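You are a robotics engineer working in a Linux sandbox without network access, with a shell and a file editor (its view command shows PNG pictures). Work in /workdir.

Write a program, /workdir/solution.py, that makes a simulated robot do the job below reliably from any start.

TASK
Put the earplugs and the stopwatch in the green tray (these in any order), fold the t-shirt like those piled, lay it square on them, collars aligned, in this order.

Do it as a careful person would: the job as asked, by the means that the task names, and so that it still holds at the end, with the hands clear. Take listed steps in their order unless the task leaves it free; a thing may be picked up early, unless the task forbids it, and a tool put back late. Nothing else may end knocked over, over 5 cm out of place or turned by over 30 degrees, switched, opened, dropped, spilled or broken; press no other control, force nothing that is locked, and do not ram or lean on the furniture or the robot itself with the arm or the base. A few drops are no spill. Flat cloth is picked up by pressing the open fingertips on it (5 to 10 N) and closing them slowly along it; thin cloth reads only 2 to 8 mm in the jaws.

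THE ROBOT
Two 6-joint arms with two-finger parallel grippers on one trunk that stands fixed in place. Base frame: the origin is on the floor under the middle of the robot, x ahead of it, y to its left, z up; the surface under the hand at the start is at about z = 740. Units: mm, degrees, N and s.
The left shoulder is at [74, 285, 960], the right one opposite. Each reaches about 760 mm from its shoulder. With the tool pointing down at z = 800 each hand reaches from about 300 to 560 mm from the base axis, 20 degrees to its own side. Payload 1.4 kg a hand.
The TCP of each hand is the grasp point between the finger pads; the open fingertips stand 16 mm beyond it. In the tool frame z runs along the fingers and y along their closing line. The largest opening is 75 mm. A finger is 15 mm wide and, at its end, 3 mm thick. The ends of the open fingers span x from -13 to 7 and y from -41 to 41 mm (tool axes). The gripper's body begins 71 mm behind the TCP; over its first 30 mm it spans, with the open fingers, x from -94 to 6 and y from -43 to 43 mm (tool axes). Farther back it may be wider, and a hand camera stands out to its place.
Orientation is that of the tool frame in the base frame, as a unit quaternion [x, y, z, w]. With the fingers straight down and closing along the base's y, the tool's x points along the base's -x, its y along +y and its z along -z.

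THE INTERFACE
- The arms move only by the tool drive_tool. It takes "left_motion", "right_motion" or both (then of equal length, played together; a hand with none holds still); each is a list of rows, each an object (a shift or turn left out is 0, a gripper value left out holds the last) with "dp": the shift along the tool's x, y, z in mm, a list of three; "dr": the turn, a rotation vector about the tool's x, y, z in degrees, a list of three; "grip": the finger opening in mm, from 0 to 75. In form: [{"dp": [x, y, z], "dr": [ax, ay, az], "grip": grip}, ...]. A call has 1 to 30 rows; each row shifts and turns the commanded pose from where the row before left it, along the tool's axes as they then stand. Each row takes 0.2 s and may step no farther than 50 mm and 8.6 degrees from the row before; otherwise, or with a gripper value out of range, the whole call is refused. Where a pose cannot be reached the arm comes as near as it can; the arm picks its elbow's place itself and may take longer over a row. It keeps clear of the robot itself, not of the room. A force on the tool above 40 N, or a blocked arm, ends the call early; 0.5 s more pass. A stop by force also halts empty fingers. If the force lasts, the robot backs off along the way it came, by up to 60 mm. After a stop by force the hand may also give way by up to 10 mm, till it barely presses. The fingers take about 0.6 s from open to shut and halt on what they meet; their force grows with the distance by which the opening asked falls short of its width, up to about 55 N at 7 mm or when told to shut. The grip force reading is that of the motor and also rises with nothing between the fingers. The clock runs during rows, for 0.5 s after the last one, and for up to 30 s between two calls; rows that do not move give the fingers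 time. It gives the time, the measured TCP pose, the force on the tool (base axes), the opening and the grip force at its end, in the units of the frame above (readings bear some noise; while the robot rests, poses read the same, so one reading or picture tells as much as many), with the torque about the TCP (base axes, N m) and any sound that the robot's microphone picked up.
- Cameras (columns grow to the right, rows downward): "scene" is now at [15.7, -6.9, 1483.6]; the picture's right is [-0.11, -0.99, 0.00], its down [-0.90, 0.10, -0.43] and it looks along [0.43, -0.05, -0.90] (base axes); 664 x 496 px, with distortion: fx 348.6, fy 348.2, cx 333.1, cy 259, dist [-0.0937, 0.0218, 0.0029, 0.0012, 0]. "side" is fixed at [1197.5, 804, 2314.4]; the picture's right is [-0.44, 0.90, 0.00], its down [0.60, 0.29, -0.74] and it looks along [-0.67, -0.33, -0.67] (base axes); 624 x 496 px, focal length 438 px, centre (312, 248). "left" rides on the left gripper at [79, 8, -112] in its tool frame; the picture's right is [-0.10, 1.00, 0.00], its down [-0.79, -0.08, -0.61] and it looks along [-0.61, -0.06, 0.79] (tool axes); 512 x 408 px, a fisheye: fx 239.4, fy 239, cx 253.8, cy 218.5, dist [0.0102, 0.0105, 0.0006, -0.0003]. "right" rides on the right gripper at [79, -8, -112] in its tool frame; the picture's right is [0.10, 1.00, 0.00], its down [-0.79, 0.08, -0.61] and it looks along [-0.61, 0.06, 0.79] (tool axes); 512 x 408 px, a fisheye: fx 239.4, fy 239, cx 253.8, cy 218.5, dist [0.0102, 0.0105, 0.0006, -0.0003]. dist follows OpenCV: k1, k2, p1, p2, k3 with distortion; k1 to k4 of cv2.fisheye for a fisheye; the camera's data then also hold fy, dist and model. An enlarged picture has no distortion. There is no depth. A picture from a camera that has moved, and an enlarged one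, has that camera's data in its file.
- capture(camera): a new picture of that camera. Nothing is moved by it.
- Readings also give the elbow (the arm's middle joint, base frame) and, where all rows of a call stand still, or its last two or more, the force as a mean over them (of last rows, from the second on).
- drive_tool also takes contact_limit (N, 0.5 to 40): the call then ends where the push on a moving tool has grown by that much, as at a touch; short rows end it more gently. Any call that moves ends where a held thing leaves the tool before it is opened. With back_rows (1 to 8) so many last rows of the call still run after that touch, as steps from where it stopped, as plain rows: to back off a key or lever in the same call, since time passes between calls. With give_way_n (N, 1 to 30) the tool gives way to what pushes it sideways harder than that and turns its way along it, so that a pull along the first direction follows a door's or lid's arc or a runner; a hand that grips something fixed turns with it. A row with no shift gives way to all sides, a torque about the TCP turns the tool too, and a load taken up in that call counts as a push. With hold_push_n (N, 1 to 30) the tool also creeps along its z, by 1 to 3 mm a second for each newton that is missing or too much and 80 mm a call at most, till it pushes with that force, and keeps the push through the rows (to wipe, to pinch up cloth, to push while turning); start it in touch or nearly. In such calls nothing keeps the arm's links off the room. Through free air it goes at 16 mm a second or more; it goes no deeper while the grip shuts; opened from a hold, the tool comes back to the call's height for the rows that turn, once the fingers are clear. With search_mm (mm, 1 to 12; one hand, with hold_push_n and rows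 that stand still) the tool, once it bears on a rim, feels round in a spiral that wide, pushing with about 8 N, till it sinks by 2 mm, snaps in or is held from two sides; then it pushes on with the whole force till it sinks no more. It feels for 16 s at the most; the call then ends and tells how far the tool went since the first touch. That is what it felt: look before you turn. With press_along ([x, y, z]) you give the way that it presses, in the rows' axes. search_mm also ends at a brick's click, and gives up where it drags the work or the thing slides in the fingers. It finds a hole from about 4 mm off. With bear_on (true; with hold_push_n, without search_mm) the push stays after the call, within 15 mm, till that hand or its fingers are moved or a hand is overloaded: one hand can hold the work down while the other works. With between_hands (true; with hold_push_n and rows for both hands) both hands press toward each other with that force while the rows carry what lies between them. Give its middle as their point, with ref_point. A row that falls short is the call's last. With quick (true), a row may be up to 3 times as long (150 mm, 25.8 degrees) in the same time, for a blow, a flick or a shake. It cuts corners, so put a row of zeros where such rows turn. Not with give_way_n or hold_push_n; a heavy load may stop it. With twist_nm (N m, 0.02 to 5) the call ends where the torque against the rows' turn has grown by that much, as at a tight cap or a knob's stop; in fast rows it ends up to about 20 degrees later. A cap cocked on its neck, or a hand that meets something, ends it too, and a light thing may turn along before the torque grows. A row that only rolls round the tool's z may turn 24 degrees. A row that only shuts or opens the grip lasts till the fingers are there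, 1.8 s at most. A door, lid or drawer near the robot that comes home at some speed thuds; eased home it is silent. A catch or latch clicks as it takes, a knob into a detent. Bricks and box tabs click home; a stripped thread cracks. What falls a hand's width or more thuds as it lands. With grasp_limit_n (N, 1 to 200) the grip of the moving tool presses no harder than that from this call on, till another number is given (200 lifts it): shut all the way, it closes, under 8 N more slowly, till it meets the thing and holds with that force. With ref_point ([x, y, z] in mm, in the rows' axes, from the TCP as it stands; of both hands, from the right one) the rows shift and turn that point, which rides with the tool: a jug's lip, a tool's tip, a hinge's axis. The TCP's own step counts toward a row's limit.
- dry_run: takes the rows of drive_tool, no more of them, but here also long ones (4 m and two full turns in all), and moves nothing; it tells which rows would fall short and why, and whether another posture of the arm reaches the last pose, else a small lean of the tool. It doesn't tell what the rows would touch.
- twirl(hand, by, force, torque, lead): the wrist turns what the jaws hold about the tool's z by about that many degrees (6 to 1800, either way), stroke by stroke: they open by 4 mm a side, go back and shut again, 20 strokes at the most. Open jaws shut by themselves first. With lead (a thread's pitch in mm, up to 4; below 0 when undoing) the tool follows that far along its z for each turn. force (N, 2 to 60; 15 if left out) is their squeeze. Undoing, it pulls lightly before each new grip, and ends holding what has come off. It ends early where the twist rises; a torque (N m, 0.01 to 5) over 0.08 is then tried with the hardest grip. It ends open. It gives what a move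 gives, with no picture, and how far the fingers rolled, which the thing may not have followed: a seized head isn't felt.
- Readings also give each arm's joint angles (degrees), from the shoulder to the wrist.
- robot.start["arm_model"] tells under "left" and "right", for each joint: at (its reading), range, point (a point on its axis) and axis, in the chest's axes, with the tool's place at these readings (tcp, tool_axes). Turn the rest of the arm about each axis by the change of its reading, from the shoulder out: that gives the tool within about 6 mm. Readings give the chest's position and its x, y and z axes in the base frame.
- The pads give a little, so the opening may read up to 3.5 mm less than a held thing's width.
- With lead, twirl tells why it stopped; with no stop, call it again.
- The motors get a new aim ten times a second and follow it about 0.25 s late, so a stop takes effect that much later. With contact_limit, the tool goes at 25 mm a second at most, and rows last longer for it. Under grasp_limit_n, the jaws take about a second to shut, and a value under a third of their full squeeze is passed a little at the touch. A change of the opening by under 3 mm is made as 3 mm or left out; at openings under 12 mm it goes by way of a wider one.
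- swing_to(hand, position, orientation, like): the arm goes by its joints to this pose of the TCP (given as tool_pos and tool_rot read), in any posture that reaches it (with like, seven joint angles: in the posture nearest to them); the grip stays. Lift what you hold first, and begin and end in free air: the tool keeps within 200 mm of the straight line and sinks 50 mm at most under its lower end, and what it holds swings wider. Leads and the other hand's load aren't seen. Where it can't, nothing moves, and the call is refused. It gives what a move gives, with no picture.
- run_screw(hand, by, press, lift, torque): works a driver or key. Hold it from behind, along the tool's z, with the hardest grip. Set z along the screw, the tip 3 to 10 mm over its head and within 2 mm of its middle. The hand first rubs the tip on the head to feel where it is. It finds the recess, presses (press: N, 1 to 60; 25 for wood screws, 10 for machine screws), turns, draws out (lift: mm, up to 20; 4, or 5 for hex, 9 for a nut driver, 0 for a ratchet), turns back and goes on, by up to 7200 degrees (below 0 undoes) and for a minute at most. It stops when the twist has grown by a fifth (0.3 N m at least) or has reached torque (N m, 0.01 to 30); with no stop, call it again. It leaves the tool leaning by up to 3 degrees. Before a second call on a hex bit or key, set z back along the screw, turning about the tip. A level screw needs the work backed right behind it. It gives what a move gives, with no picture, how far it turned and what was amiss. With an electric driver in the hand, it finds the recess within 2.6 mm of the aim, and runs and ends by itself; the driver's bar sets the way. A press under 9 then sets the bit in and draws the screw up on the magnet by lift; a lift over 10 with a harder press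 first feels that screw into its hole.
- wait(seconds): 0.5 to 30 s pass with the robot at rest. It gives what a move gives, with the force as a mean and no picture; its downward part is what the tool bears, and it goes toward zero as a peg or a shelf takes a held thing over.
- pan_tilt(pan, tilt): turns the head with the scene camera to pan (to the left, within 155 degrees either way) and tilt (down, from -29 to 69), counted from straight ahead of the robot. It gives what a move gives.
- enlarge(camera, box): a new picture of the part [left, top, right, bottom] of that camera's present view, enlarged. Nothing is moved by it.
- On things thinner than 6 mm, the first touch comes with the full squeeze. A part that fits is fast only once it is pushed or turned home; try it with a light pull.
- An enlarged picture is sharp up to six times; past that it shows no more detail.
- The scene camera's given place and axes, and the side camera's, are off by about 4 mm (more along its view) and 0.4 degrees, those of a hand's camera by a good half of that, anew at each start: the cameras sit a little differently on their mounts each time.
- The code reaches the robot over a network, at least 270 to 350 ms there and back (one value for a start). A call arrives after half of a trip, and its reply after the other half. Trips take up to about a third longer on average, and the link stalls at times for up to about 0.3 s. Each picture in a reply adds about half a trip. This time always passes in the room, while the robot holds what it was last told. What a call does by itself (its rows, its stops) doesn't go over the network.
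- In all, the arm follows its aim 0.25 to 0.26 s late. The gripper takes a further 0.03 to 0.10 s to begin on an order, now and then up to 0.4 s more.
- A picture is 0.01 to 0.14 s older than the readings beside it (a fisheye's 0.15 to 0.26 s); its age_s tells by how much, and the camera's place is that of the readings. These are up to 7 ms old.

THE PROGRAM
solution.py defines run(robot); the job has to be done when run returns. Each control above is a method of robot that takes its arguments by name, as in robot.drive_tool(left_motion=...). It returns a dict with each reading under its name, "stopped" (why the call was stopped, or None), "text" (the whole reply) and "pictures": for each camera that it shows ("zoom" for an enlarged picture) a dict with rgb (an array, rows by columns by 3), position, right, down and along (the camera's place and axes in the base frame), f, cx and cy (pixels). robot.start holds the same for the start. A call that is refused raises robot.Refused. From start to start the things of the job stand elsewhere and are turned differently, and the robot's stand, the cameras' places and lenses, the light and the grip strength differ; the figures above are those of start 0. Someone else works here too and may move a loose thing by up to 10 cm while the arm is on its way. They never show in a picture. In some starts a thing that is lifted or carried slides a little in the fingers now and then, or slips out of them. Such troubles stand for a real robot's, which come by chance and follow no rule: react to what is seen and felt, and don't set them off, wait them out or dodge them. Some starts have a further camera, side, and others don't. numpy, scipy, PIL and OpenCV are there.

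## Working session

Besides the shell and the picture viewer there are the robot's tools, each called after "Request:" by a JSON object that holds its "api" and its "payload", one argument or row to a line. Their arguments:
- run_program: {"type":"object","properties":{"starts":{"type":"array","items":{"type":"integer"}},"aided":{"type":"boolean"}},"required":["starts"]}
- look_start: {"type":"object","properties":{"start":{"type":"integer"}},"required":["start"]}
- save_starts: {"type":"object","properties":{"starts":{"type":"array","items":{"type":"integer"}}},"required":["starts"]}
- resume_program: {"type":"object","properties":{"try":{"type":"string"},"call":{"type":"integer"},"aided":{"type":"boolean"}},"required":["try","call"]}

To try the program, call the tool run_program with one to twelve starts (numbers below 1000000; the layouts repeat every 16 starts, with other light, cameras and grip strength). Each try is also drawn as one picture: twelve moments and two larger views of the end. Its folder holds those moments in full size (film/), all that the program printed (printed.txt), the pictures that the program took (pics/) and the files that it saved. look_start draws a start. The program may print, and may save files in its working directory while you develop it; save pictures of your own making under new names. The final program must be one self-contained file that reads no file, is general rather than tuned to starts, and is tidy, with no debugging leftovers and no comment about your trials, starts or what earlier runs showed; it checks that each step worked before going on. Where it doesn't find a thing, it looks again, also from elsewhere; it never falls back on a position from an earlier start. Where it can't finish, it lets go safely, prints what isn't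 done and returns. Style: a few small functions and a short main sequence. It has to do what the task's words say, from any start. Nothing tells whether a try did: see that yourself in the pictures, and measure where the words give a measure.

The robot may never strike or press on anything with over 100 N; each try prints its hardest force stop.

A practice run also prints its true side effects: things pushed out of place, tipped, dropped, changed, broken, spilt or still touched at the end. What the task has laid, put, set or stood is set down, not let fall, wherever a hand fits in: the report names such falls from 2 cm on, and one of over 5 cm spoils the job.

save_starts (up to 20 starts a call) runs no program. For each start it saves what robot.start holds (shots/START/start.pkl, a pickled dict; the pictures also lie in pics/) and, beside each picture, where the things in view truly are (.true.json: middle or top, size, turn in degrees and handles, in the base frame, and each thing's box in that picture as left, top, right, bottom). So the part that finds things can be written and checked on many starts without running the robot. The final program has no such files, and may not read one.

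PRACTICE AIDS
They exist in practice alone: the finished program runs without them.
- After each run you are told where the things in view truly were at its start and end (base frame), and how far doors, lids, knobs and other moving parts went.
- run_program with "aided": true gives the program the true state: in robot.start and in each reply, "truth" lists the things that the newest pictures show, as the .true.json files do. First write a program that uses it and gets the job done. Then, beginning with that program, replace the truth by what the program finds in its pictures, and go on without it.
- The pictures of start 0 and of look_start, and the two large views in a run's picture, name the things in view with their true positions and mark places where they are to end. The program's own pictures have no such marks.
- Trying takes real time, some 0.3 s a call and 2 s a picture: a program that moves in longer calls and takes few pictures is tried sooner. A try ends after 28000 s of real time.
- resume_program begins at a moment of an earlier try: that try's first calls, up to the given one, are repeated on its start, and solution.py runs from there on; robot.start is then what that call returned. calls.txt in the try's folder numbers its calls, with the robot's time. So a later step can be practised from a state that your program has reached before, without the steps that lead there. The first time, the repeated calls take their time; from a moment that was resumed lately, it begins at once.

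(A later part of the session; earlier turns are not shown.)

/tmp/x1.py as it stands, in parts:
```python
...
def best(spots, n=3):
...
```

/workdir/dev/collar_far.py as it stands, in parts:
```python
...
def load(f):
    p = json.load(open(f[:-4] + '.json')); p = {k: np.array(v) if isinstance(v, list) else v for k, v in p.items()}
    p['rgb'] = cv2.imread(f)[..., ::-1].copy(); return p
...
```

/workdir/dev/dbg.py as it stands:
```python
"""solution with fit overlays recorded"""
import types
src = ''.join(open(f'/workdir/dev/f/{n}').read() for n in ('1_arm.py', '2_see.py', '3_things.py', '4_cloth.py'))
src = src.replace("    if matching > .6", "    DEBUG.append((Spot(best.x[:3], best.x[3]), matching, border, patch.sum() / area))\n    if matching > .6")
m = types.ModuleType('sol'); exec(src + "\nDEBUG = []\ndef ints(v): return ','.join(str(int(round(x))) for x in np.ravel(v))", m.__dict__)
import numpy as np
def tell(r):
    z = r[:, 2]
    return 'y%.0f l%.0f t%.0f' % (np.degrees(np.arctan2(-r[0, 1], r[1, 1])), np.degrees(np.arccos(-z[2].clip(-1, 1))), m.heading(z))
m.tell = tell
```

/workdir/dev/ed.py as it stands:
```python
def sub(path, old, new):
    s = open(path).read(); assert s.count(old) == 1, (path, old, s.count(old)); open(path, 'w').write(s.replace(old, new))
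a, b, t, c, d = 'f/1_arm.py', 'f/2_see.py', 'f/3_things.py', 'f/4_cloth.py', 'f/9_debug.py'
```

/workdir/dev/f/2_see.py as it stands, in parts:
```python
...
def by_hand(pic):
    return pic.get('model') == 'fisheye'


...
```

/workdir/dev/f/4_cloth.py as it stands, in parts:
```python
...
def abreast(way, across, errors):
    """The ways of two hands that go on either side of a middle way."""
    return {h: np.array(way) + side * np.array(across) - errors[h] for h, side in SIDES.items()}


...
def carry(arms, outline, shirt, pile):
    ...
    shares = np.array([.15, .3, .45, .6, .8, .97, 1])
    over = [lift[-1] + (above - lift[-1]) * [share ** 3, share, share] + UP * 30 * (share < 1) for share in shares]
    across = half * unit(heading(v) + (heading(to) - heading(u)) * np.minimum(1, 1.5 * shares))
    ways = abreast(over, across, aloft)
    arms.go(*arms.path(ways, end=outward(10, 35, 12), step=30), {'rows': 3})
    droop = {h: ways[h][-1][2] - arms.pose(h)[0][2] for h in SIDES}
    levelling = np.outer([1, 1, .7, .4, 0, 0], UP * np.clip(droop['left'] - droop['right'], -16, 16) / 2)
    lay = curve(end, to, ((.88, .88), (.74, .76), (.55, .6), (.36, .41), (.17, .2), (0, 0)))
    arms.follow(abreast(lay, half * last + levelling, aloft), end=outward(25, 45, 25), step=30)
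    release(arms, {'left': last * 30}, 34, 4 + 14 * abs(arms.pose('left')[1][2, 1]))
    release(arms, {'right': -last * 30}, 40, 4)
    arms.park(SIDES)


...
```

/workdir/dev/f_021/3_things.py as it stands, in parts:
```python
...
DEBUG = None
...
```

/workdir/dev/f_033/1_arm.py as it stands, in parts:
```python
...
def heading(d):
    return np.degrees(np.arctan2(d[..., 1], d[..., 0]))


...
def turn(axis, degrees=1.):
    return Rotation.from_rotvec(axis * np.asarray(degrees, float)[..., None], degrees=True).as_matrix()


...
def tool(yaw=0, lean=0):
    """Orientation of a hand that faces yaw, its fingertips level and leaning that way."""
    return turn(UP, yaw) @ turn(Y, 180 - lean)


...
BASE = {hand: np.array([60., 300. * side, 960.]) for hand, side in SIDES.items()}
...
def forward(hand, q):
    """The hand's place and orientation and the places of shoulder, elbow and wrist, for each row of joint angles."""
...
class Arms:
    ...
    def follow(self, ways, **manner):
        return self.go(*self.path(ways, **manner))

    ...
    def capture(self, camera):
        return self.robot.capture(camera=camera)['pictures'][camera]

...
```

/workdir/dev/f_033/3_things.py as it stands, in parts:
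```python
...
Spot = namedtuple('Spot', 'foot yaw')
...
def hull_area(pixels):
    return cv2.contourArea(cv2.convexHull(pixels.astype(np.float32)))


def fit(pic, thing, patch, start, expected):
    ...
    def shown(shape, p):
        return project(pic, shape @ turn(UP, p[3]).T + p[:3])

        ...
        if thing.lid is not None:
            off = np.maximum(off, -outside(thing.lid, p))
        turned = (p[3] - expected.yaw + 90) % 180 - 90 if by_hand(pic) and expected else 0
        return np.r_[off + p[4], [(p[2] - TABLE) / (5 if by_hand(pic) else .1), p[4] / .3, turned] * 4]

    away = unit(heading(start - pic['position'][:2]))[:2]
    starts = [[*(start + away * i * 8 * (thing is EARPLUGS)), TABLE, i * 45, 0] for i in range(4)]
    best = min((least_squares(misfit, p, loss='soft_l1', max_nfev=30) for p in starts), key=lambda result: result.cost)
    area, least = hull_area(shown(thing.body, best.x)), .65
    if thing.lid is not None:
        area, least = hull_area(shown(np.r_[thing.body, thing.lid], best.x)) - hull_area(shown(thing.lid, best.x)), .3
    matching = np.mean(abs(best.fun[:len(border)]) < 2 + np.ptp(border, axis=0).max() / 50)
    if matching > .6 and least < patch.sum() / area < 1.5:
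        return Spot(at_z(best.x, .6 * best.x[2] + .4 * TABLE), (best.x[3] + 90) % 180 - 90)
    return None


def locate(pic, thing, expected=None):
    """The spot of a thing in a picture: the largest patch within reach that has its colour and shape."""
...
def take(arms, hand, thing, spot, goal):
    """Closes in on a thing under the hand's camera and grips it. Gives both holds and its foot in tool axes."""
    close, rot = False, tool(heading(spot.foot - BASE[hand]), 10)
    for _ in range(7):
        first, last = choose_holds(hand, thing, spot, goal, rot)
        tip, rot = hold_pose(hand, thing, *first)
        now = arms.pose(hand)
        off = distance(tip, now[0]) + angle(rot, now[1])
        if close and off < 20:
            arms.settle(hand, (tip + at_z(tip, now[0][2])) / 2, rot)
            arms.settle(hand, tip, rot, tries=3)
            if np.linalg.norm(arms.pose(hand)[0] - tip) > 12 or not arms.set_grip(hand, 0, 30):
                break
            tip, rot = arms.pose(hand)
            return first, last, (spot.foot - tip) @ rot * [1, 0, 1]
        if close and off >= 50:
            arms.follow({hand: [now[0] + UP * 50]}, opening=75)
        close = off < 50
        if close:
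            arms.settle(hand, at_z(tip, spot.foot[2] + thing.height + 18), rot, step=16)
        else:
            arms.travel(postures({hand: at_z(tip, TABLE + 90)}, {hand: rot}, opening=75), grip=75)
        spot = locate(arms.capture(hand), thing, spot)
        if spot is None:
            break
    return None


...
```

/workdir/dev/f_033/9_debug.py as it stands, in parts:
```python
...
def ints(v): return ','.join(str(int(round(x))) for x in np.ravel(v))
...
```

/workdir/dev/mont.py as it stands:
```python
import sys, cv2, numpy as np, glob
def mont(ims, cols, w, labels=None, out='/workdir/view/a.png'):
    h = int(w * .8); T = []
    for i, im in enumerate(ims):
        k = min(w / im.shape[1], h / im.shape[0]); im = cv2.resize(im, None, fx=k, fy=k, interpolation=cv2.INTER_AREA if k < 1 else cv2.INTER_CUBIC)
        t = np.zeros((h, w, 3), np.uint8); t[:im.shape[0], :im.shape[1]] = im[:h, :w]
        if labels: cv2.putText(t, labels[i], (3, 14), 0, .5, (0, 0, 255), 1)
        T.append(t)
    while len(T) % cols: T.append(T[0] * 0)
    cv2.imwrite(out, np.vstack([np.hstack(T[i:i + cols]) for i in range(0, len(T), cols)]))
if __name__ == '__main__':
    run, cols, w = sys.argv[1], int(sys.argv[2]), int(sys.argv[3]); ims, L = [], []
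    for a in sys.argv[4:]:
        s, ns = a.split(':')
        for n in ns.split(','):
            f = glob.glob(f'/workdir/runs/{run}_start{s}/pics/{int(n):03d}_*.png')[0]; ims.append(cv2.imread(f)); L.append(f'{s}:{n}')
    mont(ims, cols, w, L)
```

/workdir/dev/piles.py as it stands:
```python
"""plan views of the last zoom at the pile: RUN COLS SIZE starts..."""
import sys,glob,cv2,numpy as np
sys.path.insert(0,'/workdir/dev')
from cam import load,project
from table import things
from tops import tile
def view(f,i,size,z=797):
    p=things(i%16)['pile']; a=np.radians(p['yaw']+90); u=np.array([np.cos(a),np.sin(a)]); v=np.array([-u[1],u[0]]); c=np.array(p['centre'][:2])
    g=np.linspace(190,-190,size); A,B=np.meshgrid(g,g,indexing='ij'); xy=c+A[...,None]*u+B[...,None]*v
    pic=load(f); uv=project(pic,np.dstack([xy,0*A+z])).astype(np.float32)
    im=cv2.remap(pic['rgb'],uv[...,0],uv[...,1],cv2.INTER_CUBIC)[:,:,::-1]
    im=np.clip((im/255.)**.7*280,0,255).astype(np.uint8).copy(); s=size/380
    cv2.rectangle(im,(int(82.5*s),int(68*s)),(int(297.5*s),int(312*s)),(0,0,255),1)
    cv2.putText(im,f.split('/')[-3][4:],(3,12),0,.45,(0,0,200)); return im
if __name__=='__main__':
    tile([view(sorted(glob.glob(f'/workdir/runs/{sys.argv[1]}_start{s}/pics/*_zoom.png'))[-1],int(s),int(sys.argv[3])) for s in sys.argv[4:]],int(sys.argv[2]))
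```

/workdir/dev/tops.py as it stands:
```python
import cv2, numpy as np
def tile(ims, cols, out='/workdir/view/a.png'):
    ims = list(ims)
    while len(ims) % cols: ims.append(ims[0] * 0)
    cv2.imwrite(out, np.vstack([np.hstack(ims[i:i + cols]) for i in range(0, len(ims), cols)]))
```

View /workdir/view/b.png

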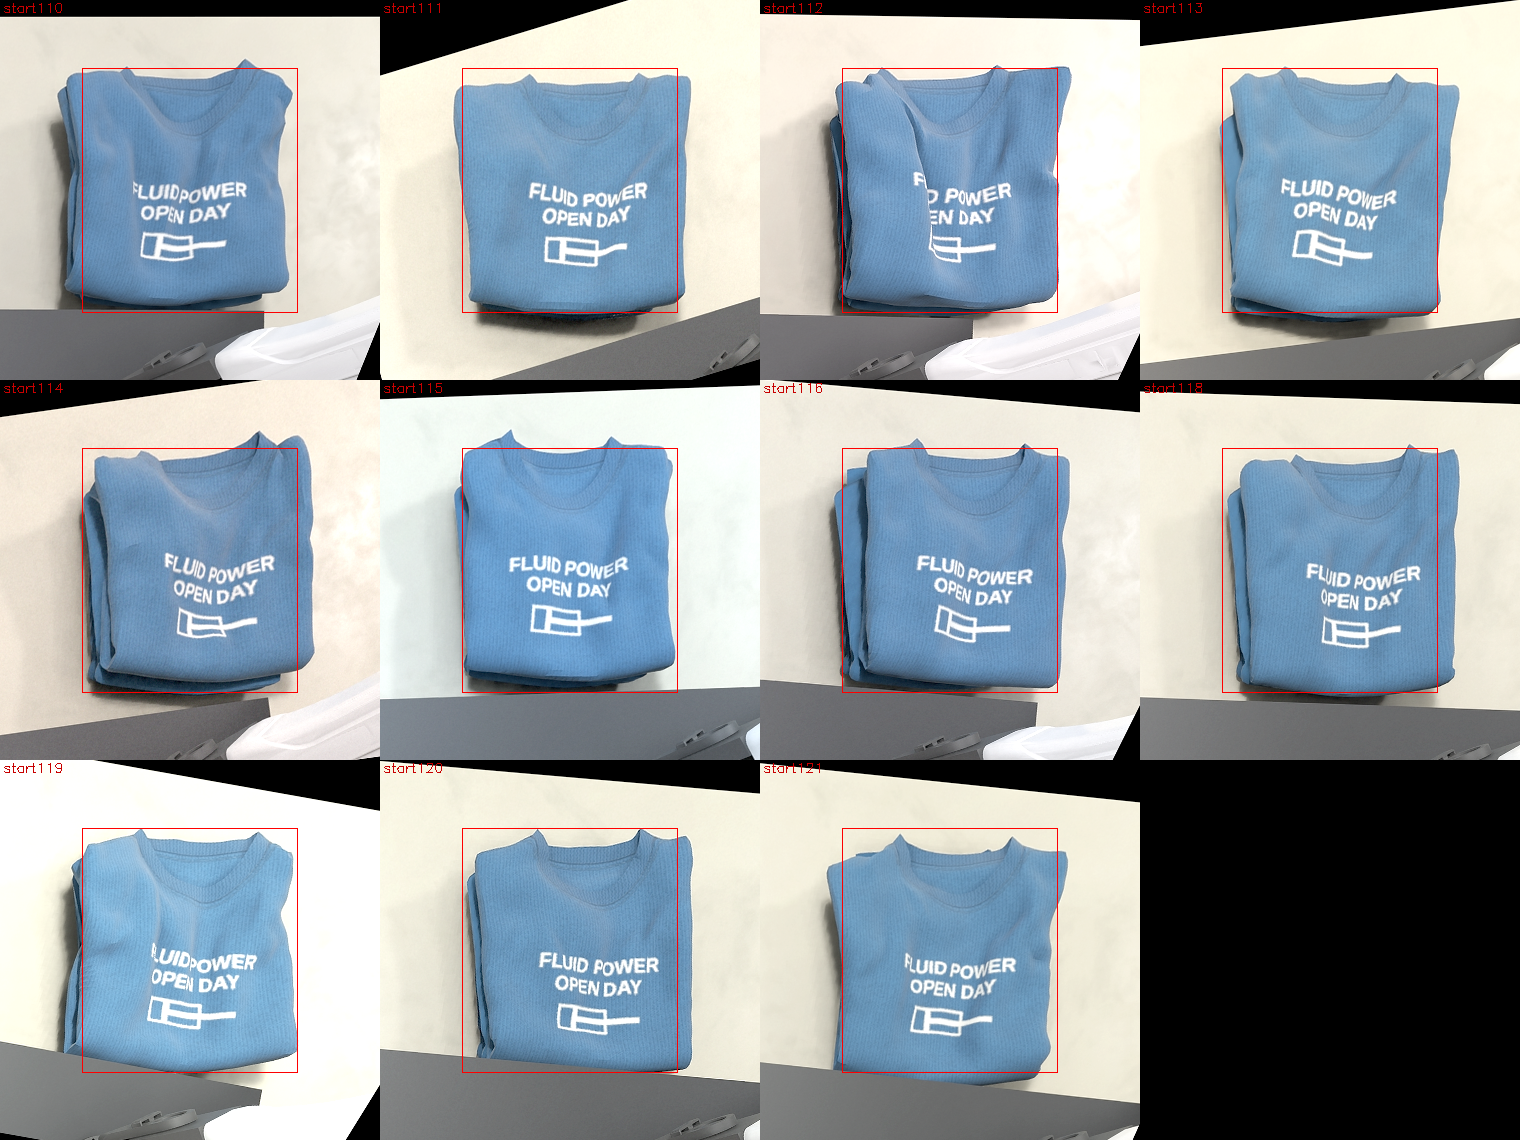

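```bash
cd /workdir/dev; python mont.py 034 3 512 117:19,21,46,59,41,42
```

```text
(no output)
```

View /workdir/view/a.png

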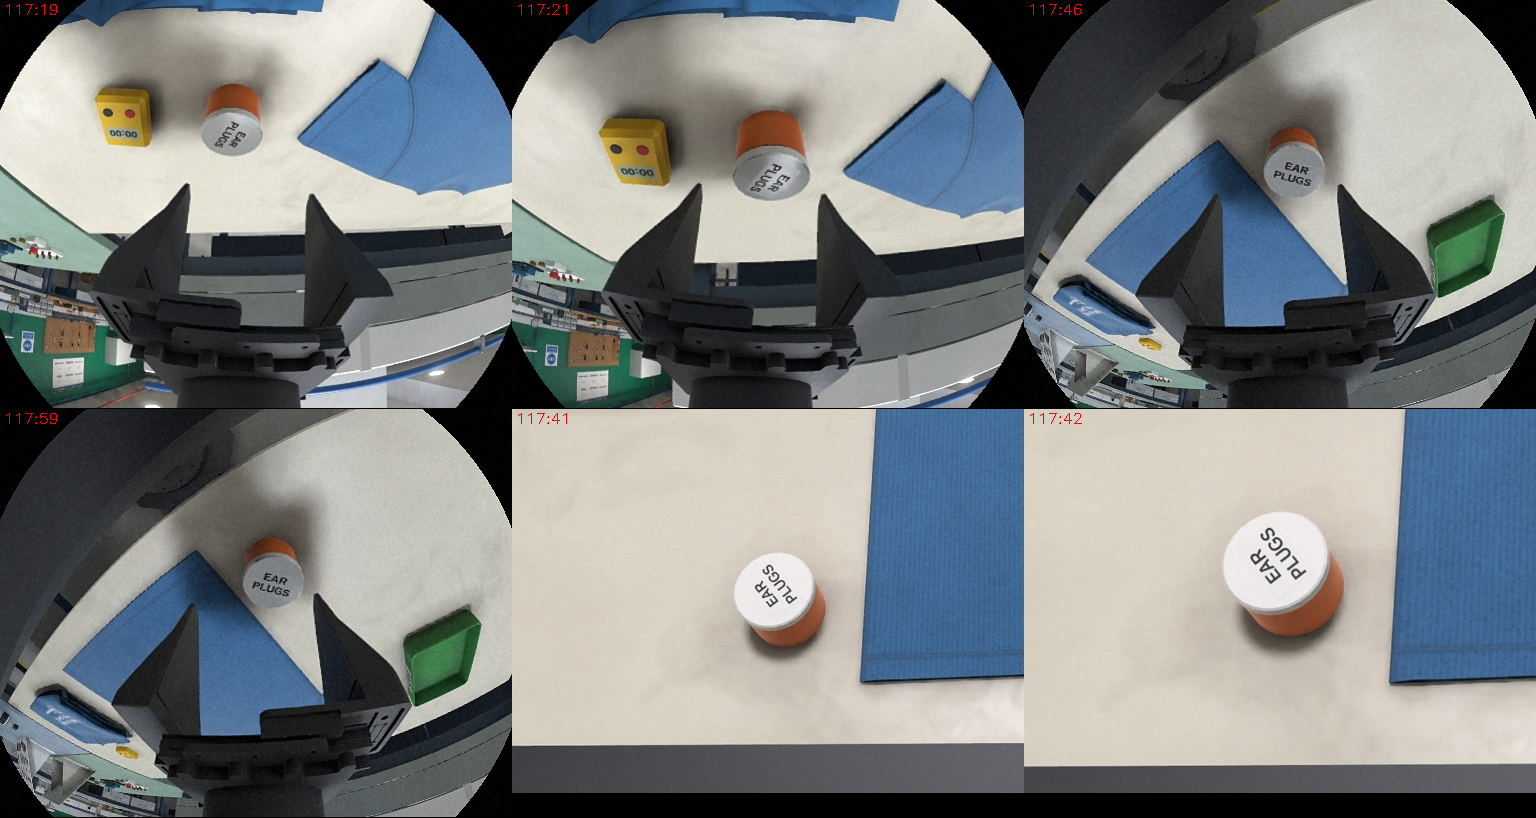

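```bash
cd /workdir/dev; cat > n5.py <<'E'
import numpy as np, cv2, sys
from dbg import m
from collar_far import load
from tops import tile
ims=[]
for n in (46,59,72):
    pic=load(f'/workdir/runs/034_start117/pics/{n:03d}_left.png'); m.DEBUG.clear()
    print(n, m.locate(pic, m.EARPLUGS, m.Spot(np.array([276,205,740.]),0)))
    for s,match,border,area in m.DEBUG: print('   ', s, match, len(border), area)
    rgb = cv2.GaussianBlur(pic['rgb'], (0, 0), .7).astype(np.float32)
    white = np.median(rgb[rgb.min(2) >= np.percentile(rgb.min(2), 80)], 0)
    hue, vivid, light = np.moveaxis(cv2.cvtColor(rgb / white, cv2.COLOR_RGB2HSV), -1, 0)
    mask = (hue > 8) & (hue < 35) & (vivid > .35) & (light > .13)
    im=pic['rgb'][...,::-1].copy(); im2=im.copy(); im2[mask]=(0,255,0)
    ims+= [cv2.resize(x[100:220,200:340],None,fx=3.5,fy=3.5,interpolation=cv2.INTER_NEAREST) for x in (im2,)]
    print(white, hue[130:142,268].round(), vivid[130:142,268].round(2))
tile(ims,3)
E
python n5.py
```

```text
46 None
    Spot(foot=array([271.10302057, 218.33570882, 741.04707997]), yaw=np.float64(180.06802526390987)) 1.0 119 1.671941216181786
[206. 206. 197.] [20. 20. 19. 19. 19. 19. 19. 19. 20. 19. 20. 18.] [0.78 0.78 0.77 0.75 0.73 0.73 0.73 0.75 0.77 0.76 0.64 0.36]
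59 None
    Spot(foot=array([271.26798608, 218.73981765, 741.62815235]), yaw=np.float64(359.9888177709237)) 1.0 61 1.6569082429597402
[196. 196. 188.] [21. 21. 20. 19. 21. 20. 21. 20. 21. 21. 21. 20.] [0.73 0.76 0.77 0.77 0.77 0.77 0.79 0.78 0.75 0.75 0.76 0.74]
72 None
    Spot(foot=array([271.14487752, 218.63789786, 741.64502328]), yaw=np.float64(180.04341384924416)) 1.0 60 1.6539799979648677
[213. 213. 204.] [18. 19. 20. 20. 20. 19. 18. 20. 19. 19. 19. 17.] [0.75 0.77 0.77 0.75 0.75 0.74 0.74 0.74 0.74 0.73 0.65 0.44]
```

View /workdir/view/a.png

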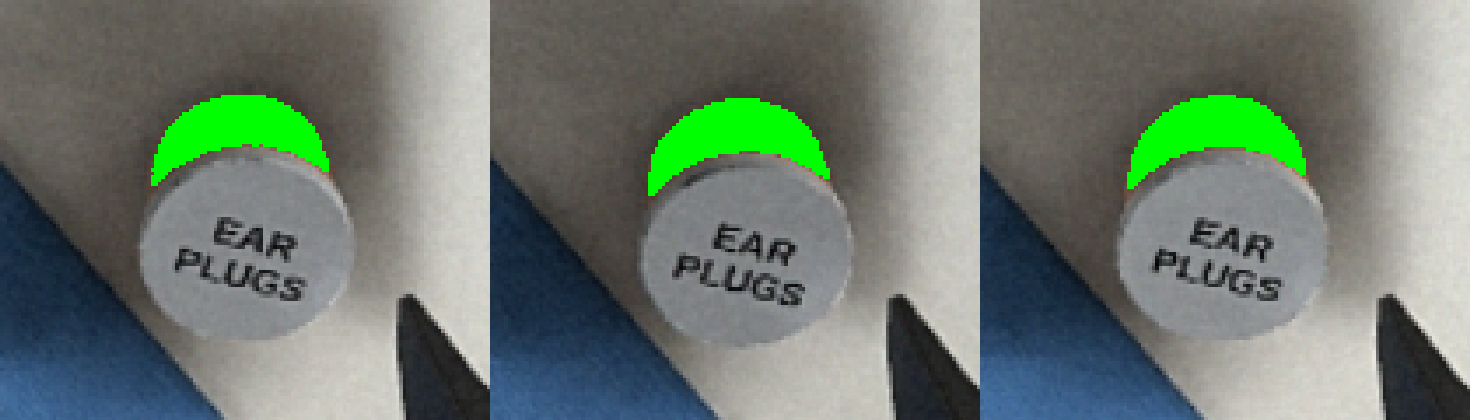

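```bash
cd /workdir/dev; cat > n6.py <<'E'
"""acceptance margins of fit over the stored hand pictures of the stowing phase"""
import sys, glob, json, pickle, numpy as np, cv2
from multiprocessing import Pool
from dbg import m
from collar_far import load
cv2.setNumThreads(1)
def one(d):
    out=[]; fs=sorted(f for f in glob.glob(d+'/pics/*.png') if ('left' in f or 'right' in f) and '/000' not in f)
    for f in fs[:11]:
        pic=load(f)
        for th in (m.EARPLUGS, m.STOPWATCH):
            m.DEBUG.clear(); r=m.locate(pic, th)
            for s,match,border,area in m.DEBUG:
                out.append(dict(f=f, th=th.name, foot=s.foot, match=match, area=area, far=np.linalg.norm(s.foot-pic['position']), px=border.mean(0), size=np.ptp(border,axis=0).max()))
    return out
if __name__=='__main__':
    R=sum(Pool().map(one, sorted(sum([glob.glob(f'/workdir/runs/{r}_start*') for r in sys.argv[1:]], []))), [])
    pickle.dump(R, open('n6.pkl','wb'))
E
time timeout 570 python n6.py 032 033 034; python - <<'E'
import pickle, numpy as np
R=pickle.load(open('/workdir/dev/n6.pkl','rb'))
for th in ('earplugs','stopwatch'):
    S=[r for r in R if r['th']==th and r['far']<290 and abs(r['px'][0]-254)<70 and 60<r['px'][1]<200]
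    print(th,len(S),'match',np.percentile([r['match'] for r in S],[0,1,5,50]).round(2),'area',np.percentile([r['area'] for r in S],[0,1,5,50,90,95,99,100]).round(2))
    for r in S:
        if r['match']<.8 or r['area']>1.4 or r['area']<.75: print('   ',r['f'][14:],round(r['match'],2),round(r['area'],2),r['px'].round(),r['size'])
    O=[r for r in R if r['th']==th and r['match']>.6 and r['area']>=1.5]
    print(' over', [(r['f'][14:],r['foot'].round(),round(r['area'],2)) for r in O][:20])
E
```

```text
earplugs 176 match [0.87 0.93 0.98 1.  ] area [0.64 0.7  0.82 1.02 1.14 1.31 1.65 1.67]
    032_start97/pics/050_left.png 1.0 0.71 [253. 140.] 53
    032_start99/pics/104_left.png 1.0 0.72 [252. 138.] 46
    034_start113/pics/075_left.png 1.0 0.73 [254. 146.] 53
    034_start115/pics/127_left.png 1.0 0.64 [243. 126.] 47
    034_start115/pics/130_left.png 1.0 0.65 [250. 139.] 52
    034_start117/pics/046_left.png 1.0 1.67 [267. 139.] 50
    034_start117/pics/059_left.png 1.0 1.66 [270. 141.] 51
    034_start117/pics/072_left.png 1.0 1.65 [267. 139.] 50
    034_start117/pics/085_left.png 1.0 1.64 [268. 140.] 50
    034_start117/pics/098_left.png 1.0 1.65 [270. 141.] 49
    034_start117/pics/111_left.png 1.0 1.6 [267. 141.] 50
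    034_start117/pics/124_left.png 1.0 1.63 [268. 140.] 50
    034_start121/pics/112_left.png 1.0 1.41 [249. 114.] 53
    034_start121/pics/114_left.png 1.0 1.42 [255. 150.] 59
 over [('032_start80/pics/049_left.png', array([ 631., -819.,  744.]), np.float64(1.56)), ('032_start96/pics/048_left.png', array([ 640., -818.,  742.]), np.float64(1.62)), ('032_start98/pics/022_right.png', array([704., 558., 751.]), np.float64(1.59)), ('032_start98/pics/022_right.png', array([668., 975., 743.]), np.float64(1.69)), ('033_start96/pics/048_left.png', array([ 644., -845.,  744.]), np.float64(1.66)), ('034_start114/pics/021_right.png', array([653., 390., 769.]), np.float64(1.51)), ('034_start117/pics/046_left.png', array([271., 218., 741.]), np.float64(1.67)), ('034_start117/pics/059_left.png', array([271., 219., 742.]), np.float64(1.66)), ('034_start117/pics/072_left.png', array([271., 219., 742.]), np.float64(1.65)), ('034_start117/pics/085_left.png', array([270., 219., 742.]), np.float64(1.64)), ('034_start117/pics/098_left.png', array([271., 219., 742.]), np.float64(1.65)), ('034_start117/pics/111_left.png', array([271., 218., 741.]), np.float64(1.6)), ('034_start117/pics/124_left.png', array([271., 218., 741.]), np.float64(1.63))]
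stopwatch 192 match [0.44 0.48 0.55 1.  ] area [0.08 0.42 0.63 1.04 1.05 1.1  1.74 2.08]
    032_start108/pics/113_left.png 0.55 0.65 [250. 180.] 78
    032_start80/pics/113_left.png 0.54 0.57 [248. 171.] 73
    032_start94/pics/055_left.png 0.44 0.08 [278. 163.] 34
    032_start97/pics/057_left.png 0.55 0.8 [256. 175.] 76
    032_start98/pics/114_left.png 0.45 0.36 [261. 170.] 68
    032_start99/pics/057_left.png 0.76 2.08 [255. 196.] 96
    033_start100/pics/056_left.png 0.54 0.64 [251. 178.] 73
    033_start106/pics/056_left.png 0.86 1.97 [253. 196.] 99
    033_start75/pics/057_left.png 0.59 0.72 [259. 178.] 68
    033_start84/pics/062_left.png 0.56 0.67 [251. 180.] 75
    033_start86/pics/056_left.png 0.98 1.72 [255. 187.] 93
    033_start86/pics/112_left.png 0.54 0.54 [258. 177.] 70
    033_start88/pics/113_left.png 0.53 0.63 [256. 175.] 71
    033_start89/pics/114_left.png 0.52 0.54 [247. 188.] 70
    033_start96/pics/111_left.png 0.51 0.63 [259. 173.] 73
    034_start113/pics/081_left.png 0.56 0.56 [255. 172.] 74
    034_start116/pics/064_left.png 0.56 0.61 [249. 178.] 72
    034_start118/pics/113_left.png 0.48 0.42 [256. 172.] 70
    034_start121/pics/063_left.png 0.73 1.54 [255. 193.] 96
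 over [('032_start99/pics/057_left.png', array([581., 469., 757.]), np.float64(2.08)), ('033_start106/pics/056_left.png', array([573., 480., 758.]), np.float64(1.97)), ('033_start86/pics/056_left.png', array([562., 471., 758.]), np.float64(1.72)), ('034_start121/pics/063_left.png', array([559., 462., 768.]), np.float64(1.54))]
real	3m14.830s
user	5m31.961s
sys	0m20.377s
```

```bash
cd /workdir/dev; python - <<'E'
from ed import *
sub(t, """    area, least = hull_area(shown(thing.body, best.x)), .65
    if thing.lid is not None:
        area, least = hull_area(shown(np.r_[thing.body, thing.lid], best.x)) - hull_area(shown(thing.lid, best.x)), .3
""", """    area, least, most = hull_area(shown(thing.body, best.x)), .65, 1.5
    if thing.lid is not None:  # only a crescent shows under the lid, and its width changes with the camera's tilt
        area = hull_area(shown(np.r_[thing.body, thing.lid], best.x)) - hull_area(shown(thing.lid, best.x))
        least, most = .3, 3 if by_hand(pic) else 1.5
""")
sub(t, "least < patch.sum() / area < 1.5", "least < patch.sum() / area < most")
sub(t, "    close, rot = False, tool(heading(spot.foot - BASE[hand]), 10)\n", "    close, seen, rot = False, True, tool(heading(spot.foot - BASE[hand]), 10)\n")
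sub(t, """        spot = locate(arms.capture(hand), thing, spot)
        if spot is None:
            break
""", """        before, seen = seen, locate(arms.capture(hand), thing, spot)
        if not seen and not before:
            break
        spot = seen or spot
""")
E
cat > n7.py <<'E'
import glob,sys
from piles import view
from tops import tile
import cv2
ims=[]
for a in sys.argv[3:]:
    r,s=a.split(':'); im=view(sorted(glob.glob(f'/workdir/runs/{r}_start{s}/pics/*_zoom.png'))[-1],int(s),int(sys.argv[2])); cv2.putText(im,r,(80,12),0,.45,(0,0,200)); ims.append(im)
tile(ims,int(sys.argv[1]))
E
python n7.py 4 340 029:64 031:80 032:80 032:96 033:96 034:112 031:93 032:109
```

```text
(no output)
```

View /workdir/view/a.png

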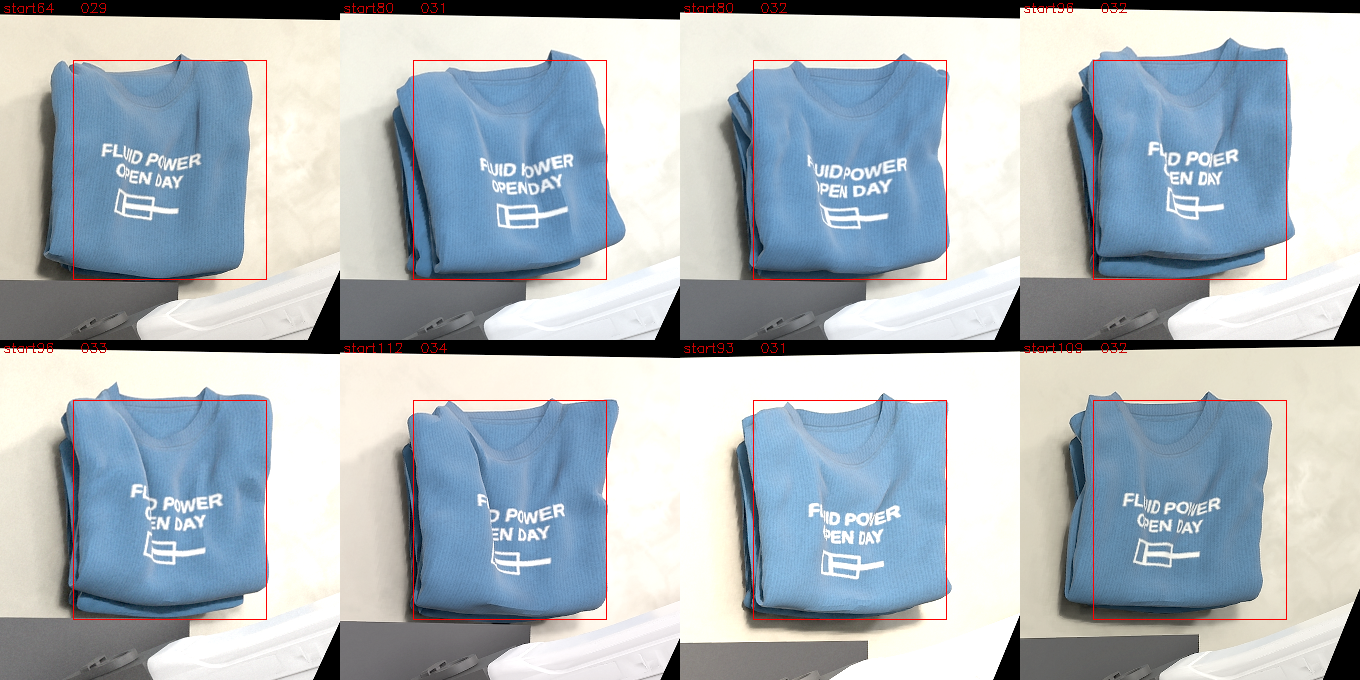

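```bash
cd /workdir/dev; for s in 033_start96 034_start112 034_start119; do ls ../runs/$s/pics | grep png | tail -16 | tr '\n' ' '; echo; done; cat lay.py; cat lg.py
```

```text
138_right.png 147_zoom.png 150_left.png 151_right.png 157_zoom.png 161_zoom.png 166_zoom.png 167_zoom.png 169_left.png 180_zoom.png 181_zoom.png 182_zoom.png 184_left.png 185_right.png 199_zoom.png 200_zoom.png 
139_right.png 149_zoom.png 151_left.png 152_right.png 159_zoom.png 162_zoom.png 167_zoom.png 168_zoom.png 171_left.png 181_zoom.png 182_zoom.png 183_zoom.png 186_left.png 187_right.png 201_zoom.png 202_zoom.png 
138_right.png 148_zoom.png 150_left.png 151_right.png 164_zoom.png 167_zoom.png 172_zoom.png 173_zoom.png 176_left.png 186_zoom.png 187_zoom.png 188_zoom.png 190_left.png 191_right.png 204_zoom.png 205_zoom.png 
import sys, json, glob, re, numpy as np
from dbg import m
for run in sys.argv[1:]:
  for d in sorted(glob.glob(f'/workdir/runs/{run}_start*'), key=lambda d: int(d.split('start')[-1])):
    L = json.load(open(d + '/log.json')); txt = open(d + '/printed.txt').read()
    est = [float(x) for x in re.findall(r'pile (\S+)', txt)[-1].split(',')]; R = m.turn(m.UP, est[2]); c = np.array([*est[:2], 783])
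    E = [e for e in L if e['tag'].startswith('carry')]
    if len(E) < 6: continue
    out = []
    for l, r in (E[-4:-2], E[-2:]):
        P = [(m.forward(e['h'], np.array(e[k]))[0][0] - c) @ R for e in (l, r) for k in ('aim', 'q')]
        out.append('L %-12s R %-12s mid %3.0f (aim %3.0f) el %2.0f' % (m.ints(P[1]), m.ints(P[3]), (P[1] + P[3])[1] / 2, (P[0] + P[2])[1] / 2, l['q'][2]))
    print(d.split('start')[-1], '%.0f' % est[1], ' || '.join(out))
import sys, json, importlib.util, numpy as np
sp = importlib.util.spec_from_file_location('sol', '/workdir/solution.py'); m = importlib.util.module_from_spec(sp); sp.loader.exec_module(m)
run, s, t0, t1 = sys.argv[1], sys.argv[2], float(sys.argv[3]), float(sys.argv[4])
for e in json.load(open(f'/workdir/runs/{run}_start{s}/log.json')):
    if t0 <= e['t'] <= t1:
        a, ra, _ = m.forward(e['h'], np.array(e['aim'])); p, r, _ = m.forward(e['h'], np.array(e['q']))
        print('%5.1f' % e['t'], e['tag'][:22].ljust(22), e['h'][0], 'aim', m.ints(a), 'at', m.ints(p), m.tell(r[0]), 'q', m.ints(e['q']), 'F', m.ints(e['F']), 'gap', e['gap'], e['grip'])
```

```bash
cd /workdir/dev; python mont.py 033 4 400 96:167,180,184,185 >/dev/null; cp ../view/a.png ../view/b.png; python mont.py 034 4 400 112:168,181,186,187; python -c "
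import cv2,numpy as np
cv2.imwrite('/workdir/view/a.png',np.vstack([cv2.imread('/workdir/view/b.png'),cv2.imread('/workdir/view/a.png')]))"; python lay.py 033; python lg.py 033 96 312 345
```

```text
55 -380 L -97,63,196   R -95,-57,189  mid   3 (aim   2) el 28 || L 51,65,27     R 56,-63,18    mid   1 (aim  -3) el 53
75 -310 L -108,52,199  R -98,-73,191  mid -10 (aim -13) el 40 || L 48,56,27     R 55,-72,18    mid  -8 (aim -10) el 55
84 -372 L -104,59,194  R -113,-63,190 mid  -2 (aim  -6) el 33 || L 52,56,32     R 48,-71,20    mid  -7 (aim  -9) el 50
86 -262 L -110,56,197  R -114,-69,190 mid  -6 (aim  -8) el 63 || L 51,59,23     R 45,-71,14    mid  -6 (aim  -3) el 84
88 -255 L -110,61,191  R -104,-63,185 mid  -1 (aim  -2) el 69 || L 46,67,26     R 43,-62,19    mid   3 (aim   5) el 93
89 -255 L -110,61,202  R -109,-64,194 mid  -2 (aim  -1) el 66 || L 51,67,21     R 44,-61,17    mid   3 (aim   3) el 90
90 -283 L -104,60,197  R -108,-61,189 mid  -0 (aim  -1) el 60 || L 49,62,30     R 47,-62,19    mid  -0 (aim   4) el 81
92 -407 L -85,53,199   R -93,-63,192  mid  -5 (aim  -7) el 29 || L 61,49,32     R 56,-70,18    mid -11 (aim -10) el 28
93 -449 L -110,66,197  R -116,-59,188 mid   4 (aim   1) el 30 || L 40,66,32     R 37,-60,19    mid   3 (aim   2) el 29
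96 -454 L -101,60,201  R -110,-50,193 mid   5 (aim   5) el 28 || L 51,56,38     R 49,-56,19    mid   0 (aim   2) el 27
100 -369 L -112,55,200  R -113,-64,190 mid  -5 (aim  -9) el 30 || L 42,56,29     R 46,-66,20    mid  -5 (aim -11) el 52
106 -272 L -105,47,206  R -114,-73,203 mid -13 (aim -14) el 58 || L 55,49,28     R 51,-77,18    mid -14 (aim -13) el 79Traceback (most recent call last):
  File "/workdir/dev/lg.py", line 7, in <module>
    print('%5.1f' % e['t'], e['tag'][:22].ljust(22), e['h'][0], 'aim', m.ints(a), 'at', m.ints(p), m.tell(r[0]), 'q', m.ints(e['q']), 'F', m.ints(e['F']), 'gap', e['gap'], e['grip'])
                                                                       ^^^^^^
AttributeError: module 'sol' has no attribute 'ints'
```

View /workdir/view/a.png

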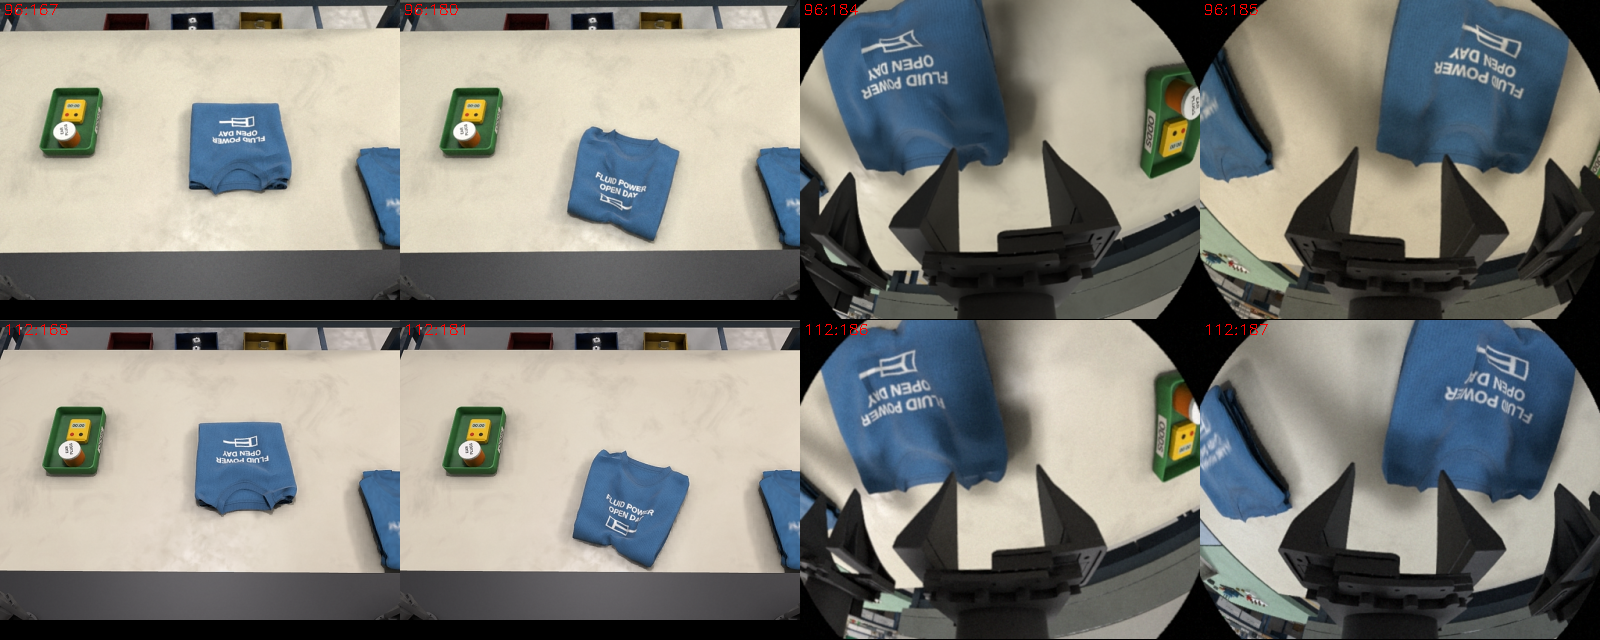

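```bash
cd /workdir/dev; cat > n8.py <<'E'
import sys, json, glob, re, numpy as np
from dbg import m
rows=[]
for run in sys.argv[1:]:
  for d in sorted(glob.glob(f'/workdir/runs/{run}_start*'), key=lambda d: int(d.split('start')[-1])):
    L = json.load(open(d + '/log.json')); txt = open(d + '/printed.txt').read()
    est = [float(x) for x in re.findall(r'pile (\S+)', txt)[-1].split(',')]; R = m.turn(m.UP, est[2])
    I = [i for i,e in enumerate(L) if e['tag'].startswith('carry')]; E=[L[i] for i in I]
    if len(E) < 6: continue
    shut={h:[e for e in L[:I[0]] if e['h']==h][-1] for h in m.SIDES}
    P=lambda e,k: m.forward(e['h'], np.array(e[k]))[0][0]
    sep=lambda l,r,k: np.linalg.norm(P(l,k)-P(r,k))
    rows.append((est[1], '%s %3s py %4.0f shut %3.0f | lift %3.0f/%3.0f | above %3.0f/%3.0f | lay %3.0f/%3.0f  %s  %s  F %s %s' % (run, d.split('start')[-1], est[1], sep(shut['left'],shut['right'],'q'), *[sep(*E[i:i+2],k) for i in (0,len(E)-4,len(E)-2) for k in ('aim','q')], m.tell(m.forward('left',np.array(E[-2]['q']))[1][0]), m.tell(m.forward('right',np.array(E[-1]['q']))[1][0]), m.ints(E[-2]['F']), m.ints(E[-1]['F']))))
for r in sorted(rows): print(r[1])
E
python n8.py 031 032 033
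```

```text
032  96 py -454 shut 117 | lift 121/120 | above 119/117 | lay 123/119  y-9 l68 t-57  y1 l33 t45  F -4,8,2 -3,3,0
033  96 py -454 shut 115 | lift 119/114 | above 112/111 | lay 120/114  y-9 l68 t-57  y1 l33 t44  F -3,7,3 -3,2,0
031  80 py -452 shut 113 | lift 118/110 | above 110/111 | lay 119/116  y-10 l68 t-56  y1 l34 t42  F -5,8,2 -2,0,2
032  80 py -452 shut 119 | lift 125/123 | above 119/119 | lay 126/124  y-7 l67 t-57  y0 l33 t44  F -3,7,3 -3,2,1
031  93 py -449 shut 129 | lift 131/128 | above 127/129 | lay 128/130  y-12 l67 t-58  y-1 l34 t41  F -3,6,1 0,0,0
033  93 py -449 shut 129 | lift 131/128 | above 125/126 | lay 132/126  y-13 l67 t-58  y-2 l34 t42  F -4,6,1 -3,3,0
032 109 py -439 shut 130 | lift 129/127 | above 120/125 | lay 131/125  y-11 l67 t-58  y-2 l33 t43  F -5,6,1 -4,3,1
031  82 py -437 shut 129 | lift 131/128 | above 121/133 | lay 133/131  y-19 l66 t-61  y-9 l34 t36  F -6,8,3 -5,2,2
032  98 py -428 shut 138 | lift 132/129 | above 120/133 | lay 133/133  y-14 l62 t-62  y-9 l33 t36  F -4,7,0 -4,2,1
032 108 py -413 shut 117 | lift 118/111 | above 112/118 | lay 120/118  y-6 l56 t-62  y-5 l33 t40  F -5,6,2 -2,2,1
031  92 py -407 shut 122 | lift 119/116 | above 113/120 | lay 121/120  y-7 l55 t-61  y-4 l33 t40  F -4,6,1 -3,1,0
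033  92 py -407 shut 127 | lift 122/117 | above 113/116 | lay 123/121  y-6 l55 t-60  y-4 l33 t40  F -4,5,2 -3,2,2
031  78 py -392 shut 126 | lift 126/120 | above 120/126 | lay 126/129  y-1 l49 t-58  y-0 l33 t44  F -4,6,0 -3,2,1
032  94 py -392 shut 127 | lift 125/120 | above 114/122 | lay 124/126  y-1 l50 t-58  y-1 l33 t42  F -4,6,2 -3,2,2
031  85 py -382 shut 141 | lift 138/133 | above 135/143 | lay 138/143  y-6 l52 t-61  y-5 l34 t40  F -4,5,1 -5,2,1
033  55 py -380 shut 119 | lift 122/117 | above 116/120 | lay 123/128  y9 l49 t-48  y9 l33 t54  F -2,6,1 -4,1,1
031  87 py -376 shut 126 | lift 121/117 | above 113/117 | lay 117/124  y10 l49 t-48  y10 l33 t54  F -3,5,2 -3,2,0
031  84 py -372 shut 131 | lift 130/130 | above 116/120 | lay 127/123  y4 l49 t-54  y4 l33 t50  F -3,5,2 -4,3,2
033  84 py -372 shut 135 | lift 133/126 | above 124/122 | lay 131/127  y4 l50 t-53  y4 l34 t48  F -2,5,2 -3,2,0
032 100 py -369 shut 128 | lift 132/126 | above 121/121 | lay 129/126  y4 l49 t-54  y4 l34 t50  F -3,4,1 -2,3,1
033 100 py -369 shut 121 | lift 128/123 | above 120/119 | lay 128/122  y3 l49 t-54  y4 l34 t51  F -3,4,1 -3,2,2
032  91 py -314 shut 131 | lift 132/128 | above 138/129 | lay 132/132  y-4 l49 t-62  y-6 l34 t40  F -4,4,0 -2,1,0
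031  75 py -310 shut 132 | lift 132/128 | above 135/128 | lay 133/130  y-5 l49 t-62  y-5 l35 t39  F -5,4,1 -3,3,1
033  75 py -310 shut 131 | lift 133/131 | above 134/126 | lay 131/128  y-5 l49 t-62  y-5 l34 t40  F -4,4,0 -3,2,1
031  81 py -306 shut 113 | lift 117/110 | above 119/112 | lay 115/115  y-7 l50 t-65  y-7 l33 t37  F -4,5,2 -3,1,2
032  97 py -295 shut 115 | lift 116/110 | above 113/113 | lay 112/118  y-7 l49 t-65  y-7 l33 t38  F -4,4,2 -2,-1,1
032  95 py -289 shut 126 | lift 128/124 | above 129/135 | lay 129/140  y-15 l47 t-73  y-18 l33 t27  F -4,5,1 -1,1,2
031  90 py -283 shut 124 | lift 123/115 | above 122/119 | lay 124/122  y-0 l48 t-57  y-0 l34 t45  F 0,-1,2 0,0,1
033  90 py -283 shut 127 | lift 125/123 | above 123/121 | lay 126/125  y0 l49 t-58  y-0 l34 t45  F -1,-1,1 -1,1,1
032 106 py -272 shut 132 | lift 131/129 | above 128/128 | lay 131/135  y0 l48 t-58  y-1 l33 t45  F -3,2,2 -2,1,1
033 106 py -272 shut 122 | lift 126/116 | above 123/120 | lay 126/126  y1 l49 t-58  y-0 l33 t44  F -4,3,2 -2,2,0
033  86 py -262 shut 127 | lift 124/120 | above 123/126 | lay 126/131  y4 l48 t-55  y2 l33 t47  F -1,-1,2 -1,-1,0
031  89 py -255 shut 123 | lift 124/119 | above 122/125 | lay 129/132  y8 l47 t-50  y4 l32 t51  F 0,0,2 -4,1,2
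033  88 py -255 shut 117 | lift 121/115 | above 125/124 | lay 125/129  y7 l48 t-50  y4 l33 t51  F -1,0,1 -2,0,4
033  89 py -255 shut 120 | lift 121/120 | above 120/125 | lay 125/128  y7 l47 t-50  y5 l33 t52  F 1,-1,0 -3,0,2
032  99 py -252 shut 117 | lift 118/112 | above 124/116 | lay 113/119  y-2 l49 t-61  y-2 l33 t42  F -4,3,2 0,0,1
```

```bash
cd /workdir/dev; cat resume_lay.py; for s in 033_start96 034_start112 034_start119 033_start89 033_start92; do echo $s; grep -n enlarge ../runs/$s/calls.txt | tail -6 | cut -d: -f2 | tr '\n' ';'; echo; done
```

```text
def _lay(arms, pile):
    find(arms, TRAY); lay_on_pile(arms, pile)
STEPS = (('lay', _lay),)
def _cv(self):
    self.aim = {hand: solve(hand, *PARK[hand]) for hand in SIDES}; self.view = self.capture('scene')
Arms.clear_view = _cv
033_start96
136 269.4 s enlarge;147 300.9 s enlarge;148 301.9 s enlarge;149 302.6 s enlarge;164 344.5 s enlarge;165 345.0 s enlarge;
034_start112
137 276.0 s enlarge;148 308.2 s enlarge;149 309.2 s enlarge;150 309.9 s enlarge;165 352.4 s enlarge;166 353.0 s enlarge;
034_start119
142 291.5 s enlarge;153 323.9 s enlarge;154 325.1 s enlarge;155 325.8 s enlarge;169 366.7 s enlarge;170 367.3 s enlarge;
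033_start89
140 283.3 s enlarge;151 312.8 s enlarge;152 313.9 s enlarge;153 314.7 s enlarge;167 354.6 s enlarge;168 355.2 s enlarge;
033_start92
145 291.0 s enlarge;156 322.8 s enlarge;157 323.8 s enlarge;158 324.6 s enlarge;173 367.0 s enlarge;174 367.6 s enlarge;
```

```bash
cd /workdir/dev; cat > mkr.sh <<'E'
cd /workdir/dev; cat f/1_arm.py f/2_see.py f/3_things.py f/4_cloth.py resume_lay.py f/9_debug.py > ../solution.py
E
sed -i 's/self.aim = {hand: solve(hand, \*PARK\[hand\]) for hand in SIDES};/self.aim = {hand: solve(hand, *PARK[hand]) for hand in SIDES}; self.adrift.clear();/' resume_lay.py
python - <<'E'
from ed import *
sub(c, "arms.follow(abreast(lay, half * last + levelling, aloft)", "arms.follow(abreast(lay, (half + 7) * last + levelling, aloft)")
E
sh mkr.sh
```

```text
(no output)
```

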